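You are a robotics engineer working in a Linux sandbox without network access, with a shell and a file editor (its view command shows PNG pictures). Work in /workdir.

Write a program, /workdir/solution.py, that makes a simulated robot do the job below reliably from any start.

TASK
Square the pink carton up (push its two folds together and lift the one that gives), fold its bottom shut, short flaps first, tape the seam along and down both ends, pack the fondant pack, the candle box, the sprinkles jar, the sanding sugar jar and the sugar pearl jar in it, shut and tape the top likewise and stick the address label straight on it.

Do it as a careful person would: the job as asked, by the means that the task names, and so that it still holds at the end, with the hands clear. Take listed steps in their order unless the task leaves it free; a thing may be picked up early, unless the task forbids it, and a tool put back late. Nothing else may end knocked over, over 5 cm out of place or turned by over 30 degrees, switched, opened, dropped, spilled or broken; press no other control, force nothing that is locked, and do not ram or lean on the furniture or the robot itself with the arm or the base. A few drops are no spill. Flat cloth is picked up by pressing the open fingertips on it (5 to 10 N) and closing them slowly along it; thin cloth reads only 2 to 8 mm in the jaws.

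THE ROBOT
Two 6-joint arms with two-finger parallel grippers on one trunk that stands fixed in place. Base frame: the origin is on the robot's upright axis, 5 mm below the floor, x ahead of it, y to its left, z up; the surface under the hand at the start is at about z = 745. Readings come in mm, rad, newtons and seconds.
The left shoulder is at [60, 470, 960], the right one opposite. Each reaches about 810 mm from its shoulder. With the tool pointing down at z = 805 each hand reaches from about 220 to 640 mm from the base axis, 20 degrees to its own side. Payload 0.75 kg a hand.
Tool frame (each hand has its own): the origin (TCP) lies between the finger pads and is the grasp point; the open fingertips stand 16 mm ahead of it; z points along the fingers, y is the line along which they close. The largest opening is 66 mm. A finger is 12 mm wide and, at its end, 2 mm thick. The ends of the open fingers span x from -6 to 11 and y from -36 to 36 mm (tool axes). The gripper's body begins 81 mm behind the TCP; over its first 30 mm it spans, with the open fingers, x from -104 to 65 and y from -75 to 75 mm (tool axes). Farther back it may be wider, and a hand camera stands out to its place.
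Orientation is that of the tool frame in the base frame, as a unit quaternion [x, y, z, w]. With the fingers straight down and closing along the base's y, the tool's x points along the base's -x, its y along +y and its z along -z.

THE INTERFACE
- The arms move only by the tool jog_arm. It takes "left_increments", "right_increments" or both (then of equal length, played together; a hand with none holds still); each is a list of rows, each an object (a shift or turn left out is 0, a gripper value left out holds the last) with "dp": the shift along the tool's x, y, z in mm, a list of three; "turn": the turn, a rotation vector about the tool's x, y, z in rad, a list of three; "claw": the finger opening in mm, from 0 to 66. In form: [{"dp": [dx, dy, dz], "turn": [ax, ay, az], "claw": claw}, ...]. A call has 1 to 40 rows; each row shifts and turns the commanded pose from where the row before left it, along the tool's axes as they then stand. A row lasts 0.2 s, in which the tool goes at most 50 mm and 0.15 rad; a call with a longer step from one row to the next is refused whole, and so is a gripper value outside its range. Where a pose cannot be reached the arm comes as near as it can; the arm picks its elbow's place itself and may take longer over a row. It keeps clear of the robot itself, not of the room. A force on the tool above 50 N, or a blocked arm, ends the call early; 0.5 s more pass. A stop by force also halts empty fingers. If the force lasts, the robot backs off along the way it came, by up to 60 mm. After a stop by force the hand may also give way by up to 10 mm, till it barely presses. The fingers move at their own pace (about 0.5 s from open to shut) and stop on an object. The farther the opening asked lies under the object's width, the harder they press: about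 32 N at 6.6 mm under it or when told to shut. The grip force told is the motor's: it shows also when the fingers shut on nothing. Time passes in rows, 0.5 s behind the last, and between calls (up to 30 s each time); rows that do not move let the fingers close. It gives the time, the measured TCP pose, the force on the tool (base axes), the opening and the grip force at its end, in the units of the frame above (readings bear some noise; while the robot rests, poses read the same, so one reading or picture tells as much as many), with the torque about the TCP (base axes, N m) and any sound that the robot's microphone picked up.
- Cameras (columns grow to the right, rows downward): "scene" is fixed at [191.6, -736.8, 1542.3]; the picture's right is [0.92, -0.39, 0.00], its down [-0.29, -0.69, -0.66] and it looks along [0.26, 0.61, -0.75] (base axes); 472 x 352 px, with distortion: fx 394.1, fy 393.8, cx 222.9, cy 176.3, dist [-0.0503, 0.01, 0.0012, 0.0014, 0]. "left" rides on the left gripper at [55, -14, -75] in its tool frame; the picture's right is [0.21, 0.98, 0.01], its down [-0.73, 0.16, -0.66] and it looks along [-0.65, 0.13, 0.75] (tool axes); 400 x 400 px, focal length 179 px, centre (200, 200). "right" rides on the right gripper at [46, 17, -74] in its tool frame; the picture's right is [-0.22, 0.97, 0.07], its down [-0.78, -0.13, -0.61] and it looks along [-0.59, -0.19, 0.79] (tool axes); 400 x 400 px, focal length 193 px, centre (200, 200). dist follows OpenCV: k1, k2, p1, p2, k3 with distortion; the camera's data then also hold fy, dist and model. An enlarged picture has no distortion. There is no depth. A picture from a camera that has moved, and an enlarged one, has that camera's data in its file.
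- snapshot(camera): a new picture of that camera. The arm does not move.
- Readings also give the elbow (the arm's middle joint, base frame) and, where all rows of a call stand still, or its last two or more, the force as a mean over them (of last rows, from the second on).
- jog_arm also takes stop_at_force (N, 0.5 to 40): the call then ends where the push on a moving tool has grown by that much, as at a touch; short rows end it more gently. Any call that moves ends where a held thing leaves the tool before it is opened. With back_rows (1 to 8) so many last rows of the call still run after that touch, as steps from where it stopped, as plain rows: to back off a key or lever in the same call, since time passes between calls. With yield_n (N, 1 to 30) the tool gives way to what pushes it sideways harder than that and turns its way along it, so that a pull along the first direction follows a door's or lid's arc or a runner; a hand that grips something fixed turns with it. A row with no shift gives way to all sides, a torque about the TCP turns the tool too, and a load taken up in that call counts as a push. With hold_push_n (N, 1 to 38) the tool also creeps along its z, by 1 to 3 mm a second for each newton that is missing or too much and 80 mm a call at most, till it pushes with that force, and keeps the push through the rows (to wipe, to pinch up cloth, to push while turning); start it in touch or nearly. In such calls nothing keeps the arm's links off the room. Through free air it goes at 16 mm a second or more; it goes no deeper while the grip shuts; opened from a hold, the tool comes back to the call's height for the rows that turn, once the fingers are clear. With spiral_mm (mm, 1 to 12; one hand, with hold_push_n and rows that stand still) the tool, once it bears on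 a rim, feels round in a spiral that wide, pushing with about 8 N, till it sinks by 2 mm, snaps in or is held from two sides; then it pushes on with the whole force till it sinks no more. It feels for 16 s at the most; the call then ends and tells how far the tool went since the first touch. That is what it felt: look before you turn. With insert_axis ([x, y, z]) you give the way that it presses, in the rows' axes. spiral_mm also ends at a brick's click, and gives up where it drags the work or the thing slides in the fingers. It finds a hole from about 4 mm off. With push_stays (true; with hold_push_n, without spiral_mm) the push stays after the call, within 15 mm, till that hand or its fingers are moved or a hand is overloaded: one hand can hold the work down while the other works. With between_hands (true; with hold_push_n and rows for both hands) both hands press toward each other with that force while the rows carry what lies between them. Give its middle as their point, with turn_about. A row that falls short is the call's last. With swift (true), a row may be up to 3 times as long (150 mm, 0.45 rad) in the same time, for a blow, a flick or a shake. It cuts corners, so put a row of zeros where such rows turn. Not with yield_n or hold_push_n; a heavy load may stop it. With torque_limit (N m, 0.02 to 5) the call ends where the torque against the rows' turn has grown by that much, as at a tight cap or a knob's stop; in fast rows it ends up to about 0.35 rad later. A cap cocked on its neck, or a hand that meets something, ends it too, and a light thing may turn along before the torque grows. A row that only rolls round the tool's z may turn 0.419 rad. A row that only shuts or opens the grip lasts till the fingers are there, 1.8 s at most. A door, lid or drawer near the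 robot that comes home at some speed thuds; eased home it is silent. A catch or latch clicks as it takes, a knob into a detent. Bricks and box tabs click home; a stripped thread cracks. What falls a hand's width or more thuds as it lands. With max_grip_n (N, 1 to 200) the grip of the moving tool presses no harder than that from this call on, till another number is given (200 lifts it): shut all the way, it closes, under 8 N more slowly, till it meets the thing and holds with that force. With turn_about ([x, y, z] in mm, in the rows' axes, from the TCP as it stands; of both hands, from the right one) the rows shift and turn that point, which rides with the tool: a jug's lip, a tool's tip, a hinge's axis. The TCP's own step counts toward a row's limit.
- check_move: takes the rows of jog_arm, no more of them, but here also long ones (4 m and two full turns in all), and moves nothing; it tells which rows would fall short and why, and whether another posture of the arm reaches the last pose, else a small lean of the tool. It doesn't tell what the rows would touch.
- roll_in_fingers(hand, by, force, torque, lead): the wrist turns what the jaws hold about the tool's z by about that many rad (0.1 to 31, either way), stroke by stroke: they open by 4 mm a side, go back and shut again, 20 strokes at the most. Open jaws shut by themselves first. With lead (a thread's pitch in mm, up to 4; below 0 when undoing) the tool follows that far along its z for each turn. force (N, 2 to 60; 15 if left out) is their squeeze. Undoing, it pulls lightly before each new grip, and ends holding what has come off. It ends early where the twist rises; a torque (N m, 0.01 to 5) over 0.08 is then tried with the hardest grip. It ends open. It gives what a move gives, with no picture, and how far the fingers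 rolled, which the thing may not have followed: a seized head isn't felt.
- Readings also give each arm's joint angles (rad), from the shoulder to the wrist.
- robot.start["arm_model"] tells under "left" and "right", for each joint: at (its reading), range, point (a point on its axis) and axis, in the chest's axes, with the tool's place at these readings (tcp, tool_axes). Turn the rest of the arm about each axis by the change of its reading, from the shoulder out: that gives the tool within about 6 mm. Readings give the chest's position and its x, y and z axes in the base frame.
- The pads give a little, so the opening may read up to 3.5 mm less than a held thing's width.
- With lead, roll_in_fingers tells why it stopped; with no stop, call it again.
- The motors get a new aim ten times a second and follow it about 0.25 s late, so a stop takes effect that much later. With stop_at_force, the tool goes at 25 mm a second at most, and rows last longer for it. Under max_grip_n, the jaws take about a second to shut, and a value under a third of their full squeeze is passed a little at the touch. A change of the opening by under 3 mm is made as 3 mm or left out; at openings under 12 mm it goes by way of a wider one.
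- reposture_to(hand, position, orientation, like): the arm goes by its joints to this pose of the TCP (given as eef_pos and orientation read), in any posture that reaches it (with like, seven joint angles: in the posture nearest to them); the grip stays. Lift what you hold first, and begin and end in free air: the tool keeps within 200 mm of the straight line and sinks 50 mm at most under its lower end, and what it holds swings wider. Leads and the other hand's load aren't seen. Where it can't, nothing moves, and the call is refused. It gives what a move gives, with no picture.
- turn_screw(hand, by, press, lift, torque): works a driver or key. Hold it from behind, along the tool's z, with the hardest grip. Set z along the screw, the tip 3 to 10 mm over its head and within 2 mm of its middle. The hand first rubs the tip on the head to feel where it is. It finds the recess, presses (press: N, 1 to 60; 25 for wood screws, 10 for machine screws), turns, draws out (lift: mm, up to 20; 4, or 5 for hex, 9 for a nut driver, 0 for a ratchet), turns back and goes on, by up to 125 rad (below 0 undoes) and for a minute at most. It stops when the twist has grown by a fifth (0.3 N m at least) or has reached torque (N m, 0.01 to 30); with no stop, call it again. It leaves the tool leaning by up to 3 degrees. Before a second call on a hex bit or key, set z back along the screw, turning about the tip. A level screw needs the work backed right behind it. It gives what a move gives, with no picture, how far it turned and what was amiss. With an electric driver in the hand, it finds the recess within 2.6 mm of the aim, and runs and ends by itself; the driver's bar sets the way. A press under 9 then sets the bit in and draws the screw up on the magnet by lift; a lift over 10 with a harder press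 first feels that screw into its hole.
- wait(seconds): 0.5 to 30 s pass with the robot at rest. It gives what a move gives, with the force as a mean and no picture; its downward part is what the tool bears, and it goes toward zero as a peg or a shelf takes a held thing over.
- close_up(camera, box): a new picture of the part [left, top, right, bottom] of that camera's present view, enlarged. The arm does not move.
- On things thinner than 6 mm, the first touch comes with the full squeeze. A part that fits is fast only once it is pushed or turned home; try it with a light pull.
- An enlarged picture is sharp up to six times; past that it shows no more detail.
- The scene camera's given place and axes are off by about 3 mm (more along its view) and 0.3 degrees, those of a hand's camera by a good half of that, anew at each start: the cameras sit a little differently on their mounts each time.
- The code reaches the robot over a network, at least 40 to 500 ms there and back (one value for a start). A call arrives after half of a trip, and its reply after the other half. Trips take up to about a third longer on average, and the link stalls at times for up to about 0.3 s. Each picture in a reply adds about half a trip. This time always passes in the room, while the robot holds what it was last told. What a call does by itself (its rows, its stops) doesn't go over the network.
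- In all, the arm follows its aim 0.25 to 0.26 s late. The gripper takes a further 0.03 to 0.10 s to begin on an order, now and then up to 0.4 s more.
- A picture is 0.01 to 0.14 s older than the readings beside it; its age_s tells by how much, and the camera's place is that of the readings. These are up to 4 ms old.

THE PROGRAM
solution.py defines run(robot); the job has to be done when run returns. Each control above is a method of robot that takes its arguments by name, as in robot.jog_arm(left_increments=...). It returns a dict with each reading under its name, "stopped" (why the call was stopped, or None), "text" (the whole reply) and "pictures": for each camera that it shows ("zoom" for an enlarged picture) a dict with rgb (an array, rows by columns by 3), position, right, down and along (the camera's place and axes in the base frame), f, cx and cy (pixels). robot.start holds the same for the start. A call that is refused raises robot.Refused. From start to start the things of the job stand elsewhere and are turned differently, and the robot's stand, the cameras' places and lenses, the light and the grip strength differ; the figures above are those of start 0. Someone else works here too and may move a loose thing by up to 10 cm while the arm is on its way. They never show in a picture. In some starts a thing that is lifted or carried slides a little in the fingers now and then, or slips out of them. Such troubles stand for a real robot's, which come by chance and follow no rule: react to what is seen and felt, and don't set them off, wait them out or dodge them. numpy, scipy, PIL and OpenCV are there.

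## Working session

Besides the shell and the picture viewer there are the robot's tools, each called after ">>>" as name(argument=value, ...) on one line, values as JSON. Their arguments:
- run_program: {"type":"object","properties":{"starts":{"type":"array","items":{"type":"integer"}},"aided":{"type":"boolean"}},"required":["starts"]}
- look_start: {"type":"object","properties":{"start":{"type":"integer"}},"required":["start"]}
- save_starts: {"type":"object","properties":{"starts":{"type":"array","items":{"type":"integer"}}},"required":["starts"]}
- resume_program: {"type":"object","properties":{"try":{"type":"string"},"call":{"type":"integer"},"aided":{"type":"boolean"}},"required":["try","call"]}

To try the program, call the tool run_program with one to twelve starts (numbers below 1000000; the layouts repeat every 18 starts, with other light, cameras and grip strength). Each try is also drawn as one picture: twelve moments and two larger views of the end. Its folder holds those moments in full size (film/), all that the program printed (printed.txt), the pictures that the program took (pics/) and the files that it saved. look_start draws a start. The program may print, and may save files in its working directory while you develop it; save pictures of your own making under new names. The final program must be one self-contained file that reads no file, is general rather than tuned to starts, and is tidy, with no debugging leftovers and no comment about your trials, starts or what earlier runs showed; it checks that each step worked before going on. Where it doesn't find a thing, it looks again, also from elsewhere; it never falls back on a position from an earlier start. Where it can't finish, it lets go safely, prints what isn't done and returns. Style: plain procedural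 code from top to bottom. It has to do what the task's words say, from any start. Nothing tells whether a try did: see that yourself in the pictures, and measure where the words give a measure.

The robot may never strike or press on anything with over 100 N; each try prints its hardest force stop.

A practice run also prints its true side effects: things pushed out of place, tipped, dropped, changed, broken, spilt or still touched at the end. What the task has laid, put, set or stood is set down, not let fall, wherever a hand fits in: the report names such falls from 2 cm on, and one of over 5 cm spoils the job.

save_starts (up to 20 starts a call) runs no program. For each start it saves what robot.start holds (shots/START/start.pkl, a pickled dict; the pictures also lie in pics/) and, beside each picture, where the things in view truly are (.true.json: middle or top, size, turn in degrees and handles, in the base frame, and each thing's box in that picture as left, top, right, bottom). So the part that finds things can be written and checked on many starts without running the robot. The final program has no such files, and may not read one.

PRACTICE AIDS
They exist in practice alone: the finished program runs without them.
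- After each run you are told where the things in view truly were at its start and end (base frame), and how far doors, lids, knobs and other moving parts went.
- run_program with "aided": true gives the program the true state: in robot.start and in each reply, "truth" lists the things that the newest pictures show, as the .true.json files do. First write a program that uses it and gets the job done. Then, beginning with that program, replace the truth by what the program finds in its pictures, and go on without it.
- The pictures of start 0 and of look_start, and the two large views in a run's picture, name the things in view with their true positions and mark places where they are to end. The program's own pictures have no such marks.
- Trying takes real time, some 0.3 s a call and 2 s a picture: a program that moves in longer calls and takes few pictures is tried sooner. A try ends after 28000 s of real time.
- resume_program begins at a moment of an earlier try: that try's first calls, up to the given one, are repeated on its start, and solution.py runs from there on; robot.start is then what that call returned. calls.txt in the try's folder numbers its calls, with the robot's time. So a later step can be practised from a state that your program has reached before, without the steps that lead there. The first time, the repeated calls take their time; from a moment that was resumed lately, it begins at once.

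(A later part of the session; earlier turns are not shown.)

```bash
cd /workdir; cat src/open.py
```

```text
# ---------------------------------------------------------------- squaring the carton up

def flat_block(x, y, yaw, margin):
    return block((x, y, S["table"]), spin(UP, yaw), (370 + 2 * margin, 251 + 2 * margin, 200))


def at_left_fold(flat, s, z, pitch=50, ahead=0, down=0):
    """The left fingertips at s along the carton, counted from the middle of its lower long wall."""
    a = heading(flat[2])
    R = aim(slant(a, pitch), x=np.cross(a, UP))
    return way(vec(*flat[:2], S["table"] + z) + (s - 75) * a - TIP * R[:, 2], R, 0, ahead * a - down * UP)


def at_right_fold(flat, s, z, pitch=81, back=0, down=0, finger=-1):
    """The right hand's leading fingertip at s along the carton; `finger` tells which fingertip bears the push."""
    a = heading(flat[2])
    R, push = aim(slant(-a, pitch), x=np.cross(a, UP)), -back * a - down * UP
    return way(vec(*flat[:2], S["table"] + z) + (s - 75) * a - R @ vec(0, -34, TIP), R, 66,
               np.r_[push, np.cross(R @ vec(0, finger * 0.034, 0.016), push)])


def fold_zones(flat):
    """The room that the hands need at the two folds."""
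    Q, middle = spin(UP, flat[2]), vec(*flat[:2], S["table"])
    return [block(middle + Q @ vec(-260, 0, 50), Q, (170, 76, 100)), block(middle + Q @ vec(-290, 70, 110), Q, (100, 110, 100)),
            block(middle + Q @ vec(200, 0, 50), Q, (60, 50, 100))]


def slide_path(goal, bulge):
    change = np.r_[goal[:2] - S["flat"][:2], wrap(goal[2] - S["flat"][2])]
    return [S["flat"] + t * change + np.sin(np.pi * t) * np.r_[bulge, 0] for t in np.linspace(0, 1, 9)]


def left_fold_in_reach(flat):
    return reaches("left", at_left_fold(flat, -130, 120), at_left_fold(flat, -100, 0), at_left_fold(flat, -100, 0, 41))


def tools_outline():
    return np.vstack([footprint(S["things"][name]) for name in ("gun", "handle", "roller", "label")])


def lies_well(flat):
    """Whether the flat carton can be squared up where it lies."""
    return ((np.abs(flat - (S["work"][0], -240, -89)) < (42, 90, 17)).all() and left_fold_in_reach(flat)
            and gaps(tools_outline(), [flat_block(*flat, 0)] + fold_zones(flat)).min() > 8)


def best_slide(goals):
    """Of the places for the flat carton the one with most room, and the way to it."""
    tools, goods, ways = tools_outline(), [footprint(S["things"][name]) for name in GRIP_FORCE], []
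    for goal in filter(left_fold_in_reach, goals):
        for bulge in vec((0, 0), (0, -50), (-50, 0), (50, 0), (0, 50), (-40, -40), (0, -100)):
            path = slide_path(goal, bulge)
            zones = [flat_block(*place, 0) for place in path[2:]] + fold_zones(goal)
            room = min(gaps(tools, zones).min(), gaps(np.vstack([footprint(zone) for zone in zones[:7]]), [S["things"]["leaflet"]]).min())
            merit = (4 * min(room, 15) - 10 * sum(gaps(ring, zones).min() < 5 for ring in goods) - 0.05 * np.linalg.norm(bulge)
                     - 0.3 * max(4 * abs(path[-1][2] - path[0][2]) - np.linalg.norm(np.diff(path, axis=0)[:, :2], axis=1).sum(), 0) ** 0.9
                     - np.abs(goal - (S["work"][0] + 10, -270, -85)) @ (0.2, 0.05, 0.3))
            ways.append((merit, room, path))
    log('slide', *[np.round(v) for v in max(ways, key=lambda w: w[0])[:2]], np.array(max(ways, key=lambda w: w[0])[2][::4]).round().tolist())
    return max(ways, key=lambda w: w[0])[2]


def slide(path):
    """Draw the flat carton along a path, with the right hand's fingertips pressed on it. Tells whether they jammed."""
    def on_carton(x, y, yaw):
        return way(vec(x, y, S["table"] + 11 + TIP) + 33 * heading(yaw), aim(-UP, x=heading(yaw)), 66, -9 * UP)

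    ways = [on_carton(*place) for place in path + [path[-1] + (0, 0, np.clip(path[-1][2] - path[0][2], -2, 2))]]
    drags = [0.45 * step / (np.linalg.norm(step) + 0.5) for step in np.gradient([point["p"] for point in ways], axis=0)]
    travel(right=[onto("right", raised(ways[0], 110), *ways), raised(ways[0], 20)])
    move(right=[raised(ways[0], 0), ways[0]], speed=50)
    jammed = press_on("right", [pushing(point, 12 * (drag - UP)) for point, drag in zip(ways, drags[:1] + drags)], speed=45, turn=0.05, hold_push_n=9)
    rep('slid', 'right')
    move(right=[way(aimed("right")[0] + up * UP) for up in (0, 0, 110)], speed=70)
    restate("right")
    stand_back(["right"])
    return jammed


def amiss(flat, goal):
    return np.linalg.norm(np.r_[flat[:2] - goal[:2], 2.3 * wrap(flat[2] - goal[2])])


def pushed(flat, spot, step):
    """The flat carton's place when a fingertip at that spot of its edge has gone a step on."""
    arm = spot - vec(*flat[:2], spot[2])
    turn = np.cross(arm, step)[2] / (92 ** 2 + arm @ arm)
    return np.r_[(spot + step - about(2, turn) @ arm)[:2], flat[2] + np.degrees(turn)]


def nudges(goal):
    """Pushes at the flat carton's edges, first those that take it nearest to the goal: the spot, a step, the carton's path."""
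    Q, tools, found = spin(UP, S["flat"][2]), tools_outline(), []
    edges = ([(vec(s, 126 * side, 0), -90 * side) for s, side in lattice((-150, 150, 7), (-1, 1, 2))]
             + [(vec(186 * side, t, 0), 90 + 90 * side) for t, side in lattice((-90, 90, 5), (-1, 1, 2))])

    def cost(flat):
        room = min(gaps(tools, [flat_block(*flat, 0)]).min(), gaps(footprint(flat_block(*flat, 0))[:24], [S["things"]["leaflet"]]).min())
        return amiss(flat, goal) + 4 * max(10 - room, 0)

    for spot, inward in edges:
        for skew in (-25, 0, 25):
            start, step, path = vec(*S["flat"][:2], S["table"] + 1) + Q @ spot, 10 * Q @ heading(inward + skew), [S["flat"]]
            while len(path) < 13 and abs(skew + path[0][2] - path[-1][2]) < 35:
                path.append(pushed(path[-1], start + (len(path) - 1) * step, step))
                if cost(path[-1]) > cost(path[-2]):
                    del path[-1]
                    break
            found.append((start, step, path))
    return sorted(found, key=lambda nudge: cost(nudge[2][-1]))


def best_nudge(goal):
    """The best push at an edge that a hand has room for: the hand, its way points and the carton's path."""
    fixed = [thing for name, thing in S["things"].items() if name not in GRIP_FORCE] + [PLATFORM]
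    for start, step, path in nudges(goal):
        for hand in HANDS[::-1]:
            for roll, lean in lattice((0, 270, 4), (0, 0.5, 2)):
                R = aim(lean * unit(vec(start[0] - 60, start[1] - 470 * SIDE[hand], 0)) - UP, x=spin(UP, roll) @ step)
                ways = [way(start + k * step + up * UP - TIP * R[:, 2], R, 0) for k, up in
                        ((-2.2, 130), (-2.2, 12), (-2, 0), (len(path) - 1, 0), (len(path) - 2.5, 8), (len(path) - 2.5, 130))]
                if min(gaps(hand_points(w["p"], R, 0), fixed).min() for w in ways) > 10 and reaches(hand, *ways):
                    return hand, ways, path
    raise Failed("no edge of the flat carton is in reach")


def nudge(hand, ways):
    travel(**{hand: [onto(hand, *ways), ways[1]]})
    travel(**{hand: ways[2]}, speed=30)
    press_on(hand, ways[3:4] * 2, speed=40)
    rep('nudged', hand)
    move(**{hand: ways[4:]}, speed=80)
    stand_back([hand])


def lay_out():
    """Slide the flat carton to where both hands reach its folds, and take the goods out of the way.

    Where the fingertips skid or jam on the carton, it is pushed along by its edges."""
    goal = best_slide(lattice((S["work"][0] - 30, S["work"][0] + 30, 4), (-320, -160, 9), (-103, -79, 4)))[-1]
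    stand = [block(S["work"] + 30 * heading(S["yaw"]), spin(UP, S["yaw"]), (440, 230, 200)), block(S["work"], np.eye(3), (290, 290, 200), True)]
    for attempt in range(14):
        goal = S["flat"] if attempt and lies_well(S["flat"]) else goal
        hand, ways, path = best_nudge(goal) if S.get("skids") and amiss(S["flat"], goal) > 12 else ("right", [], best_slide([goal]))
        planned, S["carton blocks"] = S["flat"], [dict(flat_block(*S["flat"], 0), size=vec(370, 251, 24))]
        clear([flat_block(*place, 3 + 9 * bool(ways)) for place in path[2:]] + fold_zones(goal) + stand
              + [block(w["p"], np.eye(3), (100, 100, 200), True) for w in ways[2:3]])
        see_flat_carton()
        before = amiss(S["flat"], goal)
        if before < max(16, 2.5 * attempt):
            S["carton blocks"] = []
            return
        if amiss(S["flat"], planned) < 15:
            jammed = nudge(hand, ways) if ways else slide([place + (S["flat"] - planned) * (1 - k / 8) for k, place in enumerate(path)])
            S["flat"] = path[-1]
            log('goal', goal, 'meant', path[-1])
            see_flat_carton()
            S["skids"] = S.get("skids") or jammed or amiss(S["flat"], goal) > 0.6 * before
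    raise Failed("the flat carton could not be slid into reach")


def square_up(corner, height):
    """Push the two folds together, lift the one that gives, and bend it well over so that it stays square.

    The carton stands open by `corner` degrees at first; a flat one's edge is met `height` over the table."""
    flat = S["flat"]

    def fold(angle, push=0, pitch=81, down=0, s=0, z=0):
        c, h = 150 * heading(angle)[:2]
        line = push * unit((220 + c, h))
        return at_right_fold(flat, 110 + c + s, h + z - 1, pitch, line[0], line[1] + down, 1 if down else -1)

    def stop(pitch, push=7):
        return at_left_fold(flat, -110, 1, pitch, push, 3)

    travel(left=[onto("left", at_left_fold(flat, -130, 120)), at_left_fold(flat, -130, 20)],
           right=[onto("right", fold(corner, s=30, z=120 - corner)), fold(corner, s=30, z=17)])
    move(left=[at_left_fold(flat, -118, 12), at_left_fold(flat, -116, 1, 50, 0, 2), at_left_fold(flat, -116, 1, 50, 2, 2)], speed=30)
    if corner:
        move(right=[fold(corner, s=20, z=-4), fold(corner, 3)], speed=30)
    else:
        corner = lift_fold(height)
    move(left=[stop(pitch) for pitch in (48, 47, 45, 42, 41)], right=[fold(angle, 6) for angle in np.linspace(corner, 100, 5)], speed=50)
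    rep('100'); peek(vec(*flat[:2], 800), 240)
    move(right=fold(100, 3, 90, 16, 0, -3), speed=60)
    move(left=[at_left_fold(flat, -112, 3, 41), at_left_fold(flat, -122, 25, 42), at_left_fold(flat, -145, 100, 42), at_left_fold(flat, -230, 190, 45)], speed=80)
    move(right=[fold(angle, 0, 90, 14, angle - 100, -3) for angle in (110, 120, 133, 133)], speed=40)
    rep('135'); peek(vec(*flat[:2], 800), 240)
    S["robot"].wait(seconds=2)
    move(right=[fold(angle, 0, 90, 0, 33) for angle in (133, 120, 105, 90)] + [fold(90, 0, 90, 0, 55, 50)], speed=50)
    stand_back()


def lift_fold(height):
    """Squeeze the flat carton ever harder while its right fold is raised, till it gives. Gives how far it is open then."""
    flat = S["flat"]
    for s in (280, 274, 268):
        travel(right=at_right_fold(flat, s, height), speed=30)
    move(right=at_right_fold(flat, 254, height, 81, 2), speed=30)
    log('at', (pose('right')[0] + pose('right')[1] @ vec(0, -34, TIP))[2] - S['table'])
    for push, tilt in ((5, 1.5), (6, 4), (8, 7), (10, 10), (12, 13), (15, 16), (18, 19)):
        c, h = heading(tilt)[:2]
        move(left=[at_left_fold(flat, -116, 1, 50, min(push, 9), 3)] * 2, right=[at_right_fold(flat, 370 * c - 115, 370 * h + height - 6.5, 81, push * c, push * h)] * 2, speed=40)
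        p, R = pose("right")
        span = np.linalg.norm(p + R @ vec(0, -34, TIP) - vec(*flat[:2], S["table"] + 3) + 190 * heading(flat[2]))
        if span < 361:
            break
    log('push', push, round(span)); peek(vec(*flat[:2], 780), 240)
    return max(40, 2.5 * tilt)


def open_carton():
    corner = 0
    stand_back()
    for height in (7.8, 5.8, 9.3, 7.8, 4.5):
        if not corner:
            lay_out()
        try:
            square_up(corner, height)
        except Stopped:
            retreat()
        x, y, yaw = S["flat"]
        for corner, back in ((90, 40), (60, 70), (30, 75)):
            S["lying"], found = match_carton(lying_faces, np.r_[(x, y) - back * heading(yaw)[:2], yaw, corner], (12, 12, 5, 12))
            if found:
                break
        corner = S["lying"][3] if found and S["lying"][3] > 12 else 0
        if abs(corner - 90) < 14:
            return
        if corner:
            S["flat"] = S["lying"][:3] + 75 * heading(S["lying"][2])
        else:
            see_flat_carton()
    raise Failed("the carton could not be squared up")


def stand_on_end():
    S["lying"], found = match_carton(lying_faces, S["lying"], (12, 12, 5, 12))
    if found:
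        tip_up(*S["lying"])
    if "height" not in S:
        raise Failed("the squared carton is not to be seen")
    see_carton()


def tip_up(x, y, yaw, corner):
    """Take the squared carton by the upper one of its near flaps and tip it up onto its far ones."""
    a, b = heading(yaw), heading(yaw + 90)
    edge, grip = vec(x, y, S["table"] + 3) + 125.5 * b, 151.5 * UP + (150 * heading(corner)[0] - 20) * a - 242.5 * b
    draw = (S["work"] - (15, 65, 0) - edge - 76 * b) * (1, 1, 0)
    ways = [way(edge + spin(a, -t) @ grip + draw * t / 90 + 0.08 * min(t, 70, 4 * (90 - t)) * UP, spin(a, -max(t, 28)) @ aim(b, x=a)) for t in range(0, 91, 10)]
    before = way(ways[0]["p"] - 50 * ways[0]["R"][:, 2], ways[0]["R"], 50)
    travel(right=[onto("right", raised(before, 60), before, *ways), before])
    move(right=[ways[0], way(claw=0), way()], speed=60)
    S.update(height=175.5, standing=np.r_[(edge + 76 * b + draw)[:2], yaw], folds=np.zeros(4))
    move(right=ways + [way()], speed=80)
    rep('tipped', 'right'); peek(S["work"] + 90 * UP, 260)
    move(right=[way(claw=40), way(), raised(ways[-1], 70)], speed=80)
    stand_back(["right"])
```

```bash
cd /workdir; cat src/tape.py; grep -n "^def " src/dev.py; cat tmp/whole.py
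```

```text
# ---------------------------------------------------------------- the tape gun

GUN_TILT = spin(vec(0, 1, 0), 20)
ROLLER = vec(-192, -32, -8) @ GUN_TILT           # in the tool frame
GUN_AXES = GUN_TILT.T @ np.diag([-1.0, 1, -1])
GUN_POINTS = ROLLER + np.vstack([lattice((-154, -46, 3), (6, 114, 3), (-28, 28, 2)), lattice((0, 14, 2), (-14, 14, 2), (-28, 28, 2))]) @ GUN_AXES.T


def gun_ways(swing, lift=0):
    """Way points that roll the gun, which lies on its side, up onto its roller; it is shifted and turned by `swing`."""
    handle, u = vec(*S["seen"]["gun"][:2], S["table"] + 29), heading(S["seen"]["gun"][2])
    v, ways = np.cross(UP, u), []
    R, p, foot = aim(-UP, x=-u) @ GUN_TILT, handle + 45 * u - 6 * UP, handle + 232 * u - 40 * v - 29 * UP
    for roll, pitch in ((0, 0), (17, 5), (35, 10), (52, 15), (70, 20), (85, 30), (91, 40)):
        t = min(roll / 70, 1)
        Q = spin(UP, swing[2] * t) @ spin(v, pitch) @ spin(u, roll)
        ways.append(way(vec(*p[:2] + swing[:2] * t, S["table"] + (Q @ (p - foot))[2] + lift * t + max(pitch - 28, 0)), Q @ R))
    return ways


def best_swing():
    """The least shift and turn with which the arm gets the gun up, clear of the other things."""
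    swings, others = [], [S["things"]["leaflet"], PLATFORM, block(S["work"], spin(UP, S["yaw"]), (230, 170, 360))]
    for swing in lattice((-100, 100, 5), (-50, 150, 5), (-90, 30, 9)):
        ways = gun_ways(swing)
        rollers = np.array([w["p"] + w["R"] @ ROLLER for w in ways])
        if on_table(rollers).min() > min(on_table(rollers)[0] - 5, 25) and reaches("right", raised(ways[0], 100), *ways, raised(ways[-1], 115)):
            room = min(gaps(np.vstack([hand_points(w["p"], w["R"], 20), w["p"] + GUN_POINTS @ w["R"].T]), others).min() for w in ways)
            swings.append((5 * min(room, 35) - np.linalg.norm(rollers[-1] - rollers[0]) - 0.3 * abs(swing[2]), swing))
    if not swings:
        raise Failed("the tape gun is out of reach")
    log('swing', *max(swings, key=lambda s: s[0]))
    return max(swings, key=lambda s: s[0])[1]


def take_gun():
    for _ in range(5):
        before, S["swing"] = S["seen"]["gun"], best_swing()
        ways = gun_ways(S["swing"])
        travel(right=onto("right", dict(raised(ways[0], 100), claw=60), *ways))
        if look_for("gun", "right") and np.abs(S["seen"]["gun"] - before).max() < 16:
            ways = gun_ways(S["swing"])
            travel(right=dict(raised(ways[0], 50), claw=45))
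            move(right=[ways[0], way(claw=0), way()], speed=80, max_grip_n=200)
            rep('gun', 'right')
            if 12 < opening("right") < 28:
                move(right=ways[1:] + [raised(ways[-1], 115)], speed=100)
            if 12 < opening("right") < 28:
                S["held"] = "gun", "right", *aimed("right")
                return
            let_go("right", 50)
    raise Failed("the tape gun could not be taken")


def return_gun():
    """Lay the gun down where it first lay, unless it was moved since. It settles a little ahead of where it is let go."""
    home, swing = S.setdefault("gun home", (S["seen"]["gun"], S["swing"]))
    if np.linalg.norm((S["seen"]["gun"] - home)[:2]) < 45:
        S["swing"] = swing
        note("gun", home - np.r_[12 * heading(home[2] + 30), 0, 0, 0])
    ways, S["slid"] = gun_ways(S["swing"], 12)[::-1], np.zeros(3)
    travel(right=onto("right", raised(ways[0], 115), *ways))
    S["held"] = None
    move(right=ways + [way(claw=45), way(), raised(ways[-1], 120)], speed=100)


def recover_gun():
    """Find the gun that has slipped out of the fingers, and take it back to its place."""
    place, swing = S["seen"]["gun"], S["swing"]
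    search("gun")
    take_gun()
    note("gun", place)
    S["swing"] = swing
    return_gun()


def see_held_gun():
    """Find how the gun sits in the fingers, from where its blue and orange parts end. Tells whether it sits well."""
    view, (p, R), chance, spread = snap("right"), pose("right"), np.random.default_rng(0), vec(8, 1.5, 5, 1.5, 10, 5)
    edges = ([((x, 10 * side, 11), (0, side, 0)) for x, side in lattice((-50, 45, 10), (-1, 1, 2))]
             + [((72.5, y, 11), (1, 0, 0)) for y in np.linspace(-6, 6, 8)]
             + [((132, 27, 22) + 37.5 * heading(deg), heading(deg)) for deg in range(170, 340, 8)]
             + [((118, -25, z), (0, 1, 0)) for z in np.linspace(-10, 25, 8)])
    points = ROLLER + (np.cumsum(edges, axis=1).reshape(-1, 3) - (232, -33.5, 0)) @ GUN_AXES.T
    best = chance.normal(size=(3000, 6))
    for step in np.maximum(12 * 0.82 ** np.arange(18), 2.5):
        trials = chance.choice(best, 3000) + 0.9 * chance.multivariate_normal(np.zeros(6), np.cov(best.T), 3000)
        shifts, turns = np.hsplit(trials * spread, 2)
        pixels = project(view, p + (points @ rotmat(np.radians(-turns)) + shifts[:, None]) @ R.T)
        at, warmer = pixels[:, ::2], pixels[:, 1::2] - pixels[:, ::2]
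        warmer *= step / (np.linalg.norm(warmer, axis=2, keepdims=True) + 1e-6)
        warmth = cv2.GaussianBlur(view["tint"][..., 0] - view["tint"][..., 1], (0, 0), step / 2.5)
        scores = np.nansum(np.tanh((sample(warmth, at + warmer) - sample(warmth, at - warmer)) / 0.6), 1) - 0.15 * (trials ** 2).sum(1)
        best = trials[np.argsort(scores)[-100:]]
    S["slid"] = (best.mean(0) * spread)[::2]
    log(f"[{S['robot'].n}] held gun", S["slid"], 'err', held_gun()[0] - true_gun()[0], round(scores.max()))
    return (np.abs(S["slid"]) < (18, 9, 12)).all()


def held_gun():
    """The roller's place and the gun's axes in the tool frame."""
    x, z, pitch = S.get("slid", (0, 0, 0))
    return spin(vec(0, 1, 0), pitch) @ ROLLER + (x, 0, z), spin(vec(0, 1, 0), pitch) @ GUN_AXES


def gun_at(box, s, z, lean, ahead=0, up=0):
    """A way point with the gun's roller at s along the seam and z over it, and its handle leaning toward the robot.

    At the near end the gun is skewed if the forearm would else be rolled to its stop."""
    (C, a, m), (roller, axes) = box, held_gun()
    place, push = C + s * a - 2 * m + z * UP, ahead * a + up * UP
    for skew in range(15):
        R = spin(UP, skew) @ spin(m, -lean) @ np.column_stack([-UP, a, -m]) @ axes.T
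        q = joints_for("right", place - R @ roller, R, vec(0, 0, 1.5, 2.5, 1.5, 0))
        if s > 0 or q is None or abs(q[3]) < 2.965:
            break
    return way(place - R @ roller, R, push=np.r_[push, np.cross(R @ roller / 1000, push)])


def choose_work_place(height):
    """Where the carton of that height is to stand: as far ahead as the leaflet leaves room for the gun, up to a limit."""
    leaflet = S["things"]["leaflet"]
    for x in range(415, 344, -5):
        S["work"], S["yaw"] = vec(max(x, S["edge"] + 147), WORK_Y, S["table"]), np.interp(x, (345, 385), (-9, -15))
        far = gun_at((S["work"] + height * UP, heading(S["yaw"]), heading(S["yaw"] + 90)), 142, -60, -7)
        if ((leaflet["centre"] - far["p"] - GUN_POINTS @ far["R"].T) @ leaflet["axes"][:, 0]).min() > -10:
            return


def tape_wall(box, s, lean, heights, torque):
    """Roll along an end wall in short steps, while the left hand pushes the other way.

    The gun twists in the fingers, so the wrist turns on till it bears enough or the tape is heard to run off; at the
    far end the roller sinks with that. As the handle prises the fingers apart, it creeps toward a right angle with them."""
    def roll(z, share, twist):
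        point, width = gun_at(box, s, z + min(7 * twist, 16) * (s > 0), lean, -3 * np.sign(s) * share, -share), opening("right")
        point["push"][3:] += np.sign(s) * twist * box[2]
        move(right=point, left=pushing(way(), 2.5 * np.sign(s) * share * box[1] - 12 * UP), speed=30)
        S["slid"][2] += (20 - S["slid"][2]) * 0.065 * (opening("right") - width)
        _LOG.write('tw %.2f w %.1f ' % (twist, opening('right'))); rp(box)
        return "rip" in S["heard"], torque + np.sign(s) * moment("right") @ pose("right")[1][:, 2]

    twist, ran = 0, roll(heights[0], 0.4, 0)[0]
    for z in heights[1:] if ran else heights:
        ran, lack = roll(z, 1, twist)
        while not ran and lack > 0.04 and twist < 5.5:
            twist += (1 + twist / 4) * (lack + 0.06)
            ran, lack = roll(z, 1, twist)


def tape_ways(box):
    """The gun's way points at the far end, on the seam, at the near end and for the cut."""
    return [[gun_at(box, *place) for place in places] for places in (
        ((144, -31, -7), (128, 2, -7), (130, 36, -5)),
        ((100, 40, 0), (94, 28, 0), (93, 14, 0, 0, -6), (80, 14, 0, -1, -8), (40, 14, 0, -1, -9)),
        ((-95, 14, 10, -1, -9), (-112, 15, 20, -1, -2), (-138, 14, 35, -1), (-142, 0, 52, -1), (-135, -13, 58, 0, -1)),
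        ((-125, -44, 52, 2, -1), (-126, -48, 42, 2, -2), (-130, -48, 30, 2, -2), (-180, -20, 30), (-190, 60, 0)))]


def bring_gun(box):
    """Fetch the gun to the carton's far end, and take it anew if it has slid far in the fingers."""
    for attempt in range(S.get('first', 0), 4):
        take_gun()
        travel(right=onto("right", raised(tape_ways(box)[0][0], 30 * UP - 130 * box[2])))
        if (see_held_gun() or attempt > 1) and reaches("right", *sum(tape_ways(box), []), most=604):
            return
        return_gun()
    raise Failed("the tape gun does not stay firm in the fingers")


def roll_tape(box, torque):
    """Lay the tape up the far end, along the seam and down the near end, and cut it there."""
    C, a, m = box
    hold = pushing(way(), -12 * UP)
    far = tape_ways(box)[0]
    travel(right=raised(far[0], -30 * m))
    travel(right=far[0], speed=60)
    rp(box); mark('pre')
    tape_wall(box, 125, -7, (-33, -22, -11, 2), torque)
    far = tape_ways(box)[0]
    move(left=hold, right=far[1:], speed=40)
    for _ in range(4):
        if pose("right")[0][2] < far[-1]["p"][2] - 5:
            travel(right=far[-1], speed=40)
    rp(box)
    see_held_gun()
    for _ in range(3):      # the gun may slide in the fingers as it is set on the seam
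        pitch = S["slid"][2]
        move(right=tape_ways(box)[1][:3], speed=40); rp(box)
        see_held_gun()
        if abs(S["slid"][2] - pitch) < 2.5:
            break
    top, near = tape_ways(box)[1:3]
    move(right=top[3:], speed=40); rp(box)
    anchor = on_flap(box, "left", 90, 28, hooked(spin(UP, -70) @ a), -30, 1, 12, 66, 1)
    lift_left_hand()
    travel(left=[onto("left", raised(anchor, 60 * UP + 25 * m), anchor), raised(anchor, 12)])
    move(left=[raised(anchor, 0), anchor], speed=60); rp(box); mark('anchor')
    move(right=near, speed=50); rp(box)
    tape_wall(box, -125, 57, (-13, -22, -31, -40), torque)
    cut = tape_ways(box)[3]
    move(left=hold, right=cut, speed=50); rp(box)
    travel(left=[way(), raised(anchor, 30 * UP + 15 * m), raised(anchor, 90 * UP + 100 * m)], right=[way(), way(), raised(cut[-1], 50 * a - 150 * m)]); mark('cut')


def tape_is_on():
    """Look down past each end of the carton: the tape has to run along the whole seam and on down the wall."""
    C, a, m = see_carton()
    if S["standing"][[5, 7]].min() < 70:
        return False
    shares = []
    for end, beyond in ((1, 174), (-1, 196)):
        eye, tilts = C + end * beyond * a - 10 * m + 124 * UP, [aim(slant(a, pitch), x=end * a) for pitch in (90, 80, 70, 60)]
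        places = [way(eye + R @ vec(-46, 0, 74), R, 66) for R in tilts]
        travel(right=onto("right", max(places, key=lambda place: reaches("right", place, most=600))))
        view = snap("right")
        bare = likeness(view, S["pink"]["right"] + (0.1, 0), (0.2, 0.1))
        for strip in (lattice((20, 105, 18), (-10, 10, 3), (1, 0, 1)), lattice((113, 0, 1), (-10, 10, 3), (-28, -4, 13))):
            shares.append(np.mean(sample(bare, project(view, C + strip[None] @ np.array([end * a, m, UP]))) < 0.2))
        log(f"[{S['robot'].n}] wall", end, ''.join('.#'[int(b < 0.2)] for b in sample(bare, project(view, C + lattice((113, 0, 1), (0, 0, 1), (0, -100, 26))[None] @ np.array([end * a, m, UP])))[0]))
    stand_back(["right"])
    log('tape', np.round(shares, 2).tolist())
    return min(shares) > 0.8


def tape_end():
    """Tape the folded end, and go over it again with more force where the tape has not taken."""
    for again, torque in enumerate((1.12, 1.25, 1.35, 1.35)):
        try:
            if again:
                S["folds"] = vec(90, 70, 90, 70)
                fold_left_flap()
            hold_shut()
            box = carton_box()
            bring_gun(box)
            roll_tape(box, torque)
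            stand_back(["left"])
            return_gun()
        except Failed as why:
            log('RETRY', why)
            retreat()
            S["folds"] = vec(90, 70, 90, 70)
        if tape_is_on():
            return
    raise Failed("the tape does not run along the seam and down both ends")
6:def log(*a):
28:def mark(tag):
32:def dev_begin(robot,run=None,tag=None):
41:def rep(tag='',hands=HANDS):
46:def _proj(c,P):
49:def peek(P,half=220,tag=''):
55:def tell(tag=''):
62:def dev_at(robot,run,n,tag):
74:def adopt(off=OFF6):
76:def true_carton():
90:def frame(end=-1):
94:def truth0(st):
96:def true_gun():
104:def gunrep(C,a,m):
106:def gauge():
110:def seen_log(k,n,score,doubt,agree):
114:def carton_log(shape,n,views,inside,around,agree):
128:def dev_from(robot,run,tag):
140:def tips():
142:def zoom(cam,P,half=40):
145:def rp(box):
148:def far_view(C=None):
153:def inside_log(k,thing):
158:def sabotage(seed,names,lo=0.55,hi=1.0):
171:def topple(seed,names,hands=HANDS):
184:def where(e):
def s_survey(): survey(); gauge()
DSTEPS=[('survey',s_survey,1),('square',open_carton,3),('stood',stand_on_end,3),('bshut',shut_end,4),('btape',tape_end,1),
 ('flip',turn_over,1),('splay',open_top,3),('pack',pack,3),('tshut',shut_end,4),('ttape',tape_end,1),('label',stick_label,1)]
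def steps(first=None,last=None):
    N=[s[0] for s in DSTEPS]; S.setdefault('held',None); S.setdefault('astray',set())
    for k,f,n in DSTEPS[N.index(first) if first else 0:N.index(last)+1 if last else None]: S['step']=k; attempt(f,n); mark(k)
def tried(first=None,last=None):
    import traceback
    try: steps(first,last); log('END ok')
    except Exception as e:
        log('END',S['step'],repr(e)[:200],[(f.name,f.lineno) for f in traceback.extract_tb(e.__traceback__)][3:8]); peek(vec(400,-165,800),330)
```

```bash
cd /workdir; sed -n 1,62p src/dev.py; sed -n 104,160p src/dev.py
```

```text
# ================================================================ practice harness
import json, pickle, copy, os, time as _time
np.set_printoptions(precision=1,suppress=True,linewidth=200)
_LOG=open('log.txt','a')
def log(*a):
    print(*a,file=_LOG); _LOG.flush()
TR={}
class Dev:
    def __init__(s,robot,n=0):
        s.r=robot; s.n=n; s.start=robot.start; s.Refused=robot.Refused; s.take(robot.start); s.rec=open('rec.pkl','ab')
    def take(s,r):
        if r.get('truth'):
            for t in r['truth']: t['n']=s.n; TR[t['name'].replace('pink carton ','')]=t
    def __getattr__(s,name):
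        f=getattr(s.r,name)
        def g(**k):
            r=f(**k); s.n+=1; s.take(r)
            d={a:b for a,b in r.items() if a not in('pictures',)}
            d['pics']={c:{a:b for a,b in p.items() if a!='rgb'} for c,p in r.get('pictures',{}).items()}
            for c,p in r.get('pictures',{}).items():
                cv2.imwrite(f'p{s.n:04d}.png',p['rgb'][:,:,::-1])
            pickle.dump((s.n,name,{a:b for a,b in k.items() if 'incre' not in a},d,copy.deepcopy({k:S.get(k) for k in('command','trim')+STATE})),s.rec); s.rec.flush()
            extra=[l for l in r.get('text','').split('\n') if l and not l.startswith(('time','left_','right_','chest','left joints','right joints','stops so far'))]
            if extra and name not in('snapshot','close_up'): log(f'  [{s.n}]',' | '.join(extra)[:260])
            return r
        return g
def mark(tag):
    n=S['robot'].n
    pickle.dump((n,{k:v for k,v in S.items() if k!='robot'},TR),open(f'state_{tag}.pkl','wb'))
    log('MARK',tag,'call',n,'t',S['reading']['time'],_time.strftime('%H:%M:%S'))
def dev_begin(robot,run=None,tag=None):
    if run is None:
        S.update(robot=Dev(robot),reading=robot.start); return
    import glob
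    n,st,tr=pickle.load(open(sorted(glob.glob(f'/workdir/runs/{run}*/state_{tag}.pkl'),key=len)[0],'rb'))
    TR.update(tr); S.update(st); S['robot']=Dev(robot,n)
    [t.setdefault('lying',False) for t in S['things'].values()]
    for k in STATE: S.setdefault(k,{h:np.zeros(6) for h in HANDS})
    if 'left_eef_pos' in robot.start: S['reading']=robot.start
def rep(tag='',hands=HANDS):
    s=f"[{S['robot'].n}] {tag} t={S['reading']['time']}"
    for h in ([hands] if isinstance(hands,str) else hands):
        s+=f" | {h[0]} p{pose(h)[0].astype(int)} e{(pose(h)[0]-aimed(h)[0]).round().astype(int)} F{force(h).astype(int)} M{(10*moment(h)).round().astype(int)} w{opening(h)}"
    log(s)
def _proj(c,P):
    d=np.asarray(P,float)-c['position']; z=d@c['along']
    return np.array([c['cx']+c['f']*(d@c['right'])/z,c['cy']+c['f']*(d@c['down'])/z]),c['f']/z
def peek(P,half=220,tag=''):
    if 'devcam' not in S: S['devcam']={k:v for k,v in S['robot'].snapshot(camera='scene')['pictures']['scene'].items() if k!='rgb'}
    (u,v),k=_proj(S['devcam'],P); w=min(half*k,235); h=w*0.745
    u=np.clip(u,w,472-w); v=np.clip(v,h,352-h)
    S['robot'].close_up(camera='scene',box=[int(u-w),int(v-h),int(u+w),int(v+h)])
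    tell(tag)
def tell(tag=''):
    n=S['robot'].n
    s=' '.join(f"{''.join(w[0] for w in k.split())}={t['now']:.0f}" for k,t in sorted(TR.items(),key=lambda e:e[0].split()[::-1]) if 'now' in t and t['n']==n)
    for k in ("pink carton",):
        t=TR.get(k)
        if t and t['n']==n: s+=f" {k[-6:]}:{np.array(t.get('centre',t.get('top'))).astype(int)} y{t['yaw']:.0f} t{t.get('tilt')}"
    log(f'[{n}] {tag} TRUE',s)
def dev_at(robot,run,n,tag):
def gunrep(C,a,m):
    P,G=true_gun(); p,R=pose('right'); log('   roller',np.array([a,m,UP])@(p+R@P-C),'in hand',(P-ROLLER).round(),np.degrees(rotvec(G@np.diag([-1.,1,-1]))),'lean %.1f'%np.degrees(np.arctan2((R@G)[:,0]@a,-(R@G)[2,0])),'skew %.1f cant %.1f'%(np.degrees((R@G)[:,2]@a),np.degrees((R@G)[2,2])))
def gauge():
    """shift from the true frame to the program's, by the flat carton"""
    O,F,th=true_carton(); S['gauge']=vec(*S['flat'][:2],S['table']+3)-O-75*F[:,0]; log('gauge',S['gauge'])
TN={'fondant pack':'fondant pack','candle box':'candle box','red jar':'sprinkles jar','blue jar':'sanding sugar jar','white jar':'sugar pearl jar','label':'address label','gun':'blue tape gun'}
def seen_log(k,n,score,doubt,agree):
    if 'gauge' not in S or TN.get(k) not in TR: return
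    t=TR[TN[k]]; c=vec(*(t['handles'][0] if k=='gun' else t['centre']))+S['gauge']
    log(f"[{S['robot'].n}] seen {k}",n[:3].round(),'err',np.r_[n[:2]-c[:2],0 if 'jar' in k else wrap(n[2]-t['yaw']-90*(k=='label'),180)],f'sc {score:.2f}',doubt[:2],agree)
def carton_log(shape,n,views,inside,around,agree):
    e=''
    try:
        O,F,th=true_carton(); c={'lying_faces':O,'standing_faces':frame()[0]}.get(shape.__name__,O+75*F[:,0])+S['gauge']
        e=np.r_[n[:2]-c[:2],wrap(n[2]-bearing(F[:,0]),180)],round(th)
    except Exception as x: pass
    log(f"[{S['robot'].n}] carton",n.round(),'err',*e,f'in {inside:.2f} out {around:.2f}',agree); tell() if len(n)>4 else 0
    pickle.dump((shape.__name__,n,S.get('height'),[{k:x for k,x in v.items() if k not in('smooth','tint','light')} for v in views],copy.deepcopy(TR)),open(f"v{S['robot'].n:04d}.pkl",'wb'))
    ims=[]
    for v in views:
        im=v['rgb'].copy()
        for ring in project(v,shape(*n)): cv2.polylines(im,[ring.round().astype(np.int32)],True,(0,255,0),1)
        ims.append(cv2.resize(im,(400,400)))
    cv2.imwrite(f"c{S['robot'].n:04d}.png",np.hstack(ims)[:,:,::-1])
def dev_from(robot,run,tag):
    """resume whichever try of the run(s) matches robot.start"""
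    import glob
    best=[]
    for f in glob.glob(f'/workdir/runs/{run}*/state_{tag}.pkl'): best.append(pickle.load(open(f,'rb')))
    def far(b):
        if 'left_eef_pos' in robot.start: return sum(np.abs(np.subtract(b[1]['reading'][h+'_eef_pos'],robot.start[h+'_eef_pos'])).sum() for h in HANDS)
        return 0
    if 'left_eef_pos' not in robot.start and len(best)>1: robot.start=robot.wait(seconds=.5); k=1
    else: k=0
    n,st,tr=min(best,key=far); TR.update(tr); S.update(st); S['robot']=Dev(robot,n+k); [t.setdefault('lying',False) for t in S['things'].values()]
    if 'left_eef_pos' in robot.start: S['reading']=robot.start
def tips():
    C,a,m=S['box']; log('   tips',*[f"{h[0]}{(np.array([a,m,UP])@(pose(h)[0]+pose(h)[1]@vec(0,(opening(h)/2+1)*(-1 if h=='left' else 1),16)-C)).round()} F{(np.array([a,m,UP])@force(h)).round()}" for h in HANDS])
def zoom(cam,P,half=40):
    v=snap(cam); u,w=project(v,P); k=half*v['f']/((P-v['eye'])@v['axes'][:,2]); k=max(k,20); u,w=np.clip([u,w],k,399-k)
    S['robot'].close_up(camera=cam,box=[int(u-k),int(w-k),int(u+k),int(w+k)]); log('zoom',S['robot'].n)
def rp(box):
    C,a,m=box; Mz=pose('right')[1][:,2]@moment('right'); peek(C,240)
    if 'blue tape gun' in TR and 'gauge' in S: C1,a1,m1=frame(); _LOG.write('Mz %.2f moved %s'%(Mz,(np.array([a,m])@(C1+S['gauge']-C)).round())); gunrep(C1+S['gauge'],a1,m1)
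def far_view(C=None):
    C,a,m=frame() if C is None else C; P=C+113*a-25*UP
    ws=[looking(C+s*a+k*m+z*UP,P,r) for s,k,z in ((200,-130,40),(180,-130,40),(160,-130,30),(150,-130,30)) for r in (0,30,-30,60,-60,90,-90)]
    travel(right=onto('right',next(w for w in ws if reaches('right',w)))); zoom('right',P,70)

def inside_log(k,thing):
    t=TR.get(TN[k])
    if t and 'gauge' in S:
        C,a,m=carton_box(); c=vec(*t['centre'])+S['gauge']
        log('   inside',k,'true',np.array([a,m,UP])@(c-C),'tilt',t['tilt'],'yaw',t['yaw'],'err',thing['centre']-c,'yaw',round(bearing(thing['axes'][:,0])),thing['size'].round())
def sabotage(seed,names,lo=0.55,hi=1.0):
    """let each of these things fall once, somewhere on its way into the carton"""
    global put
```

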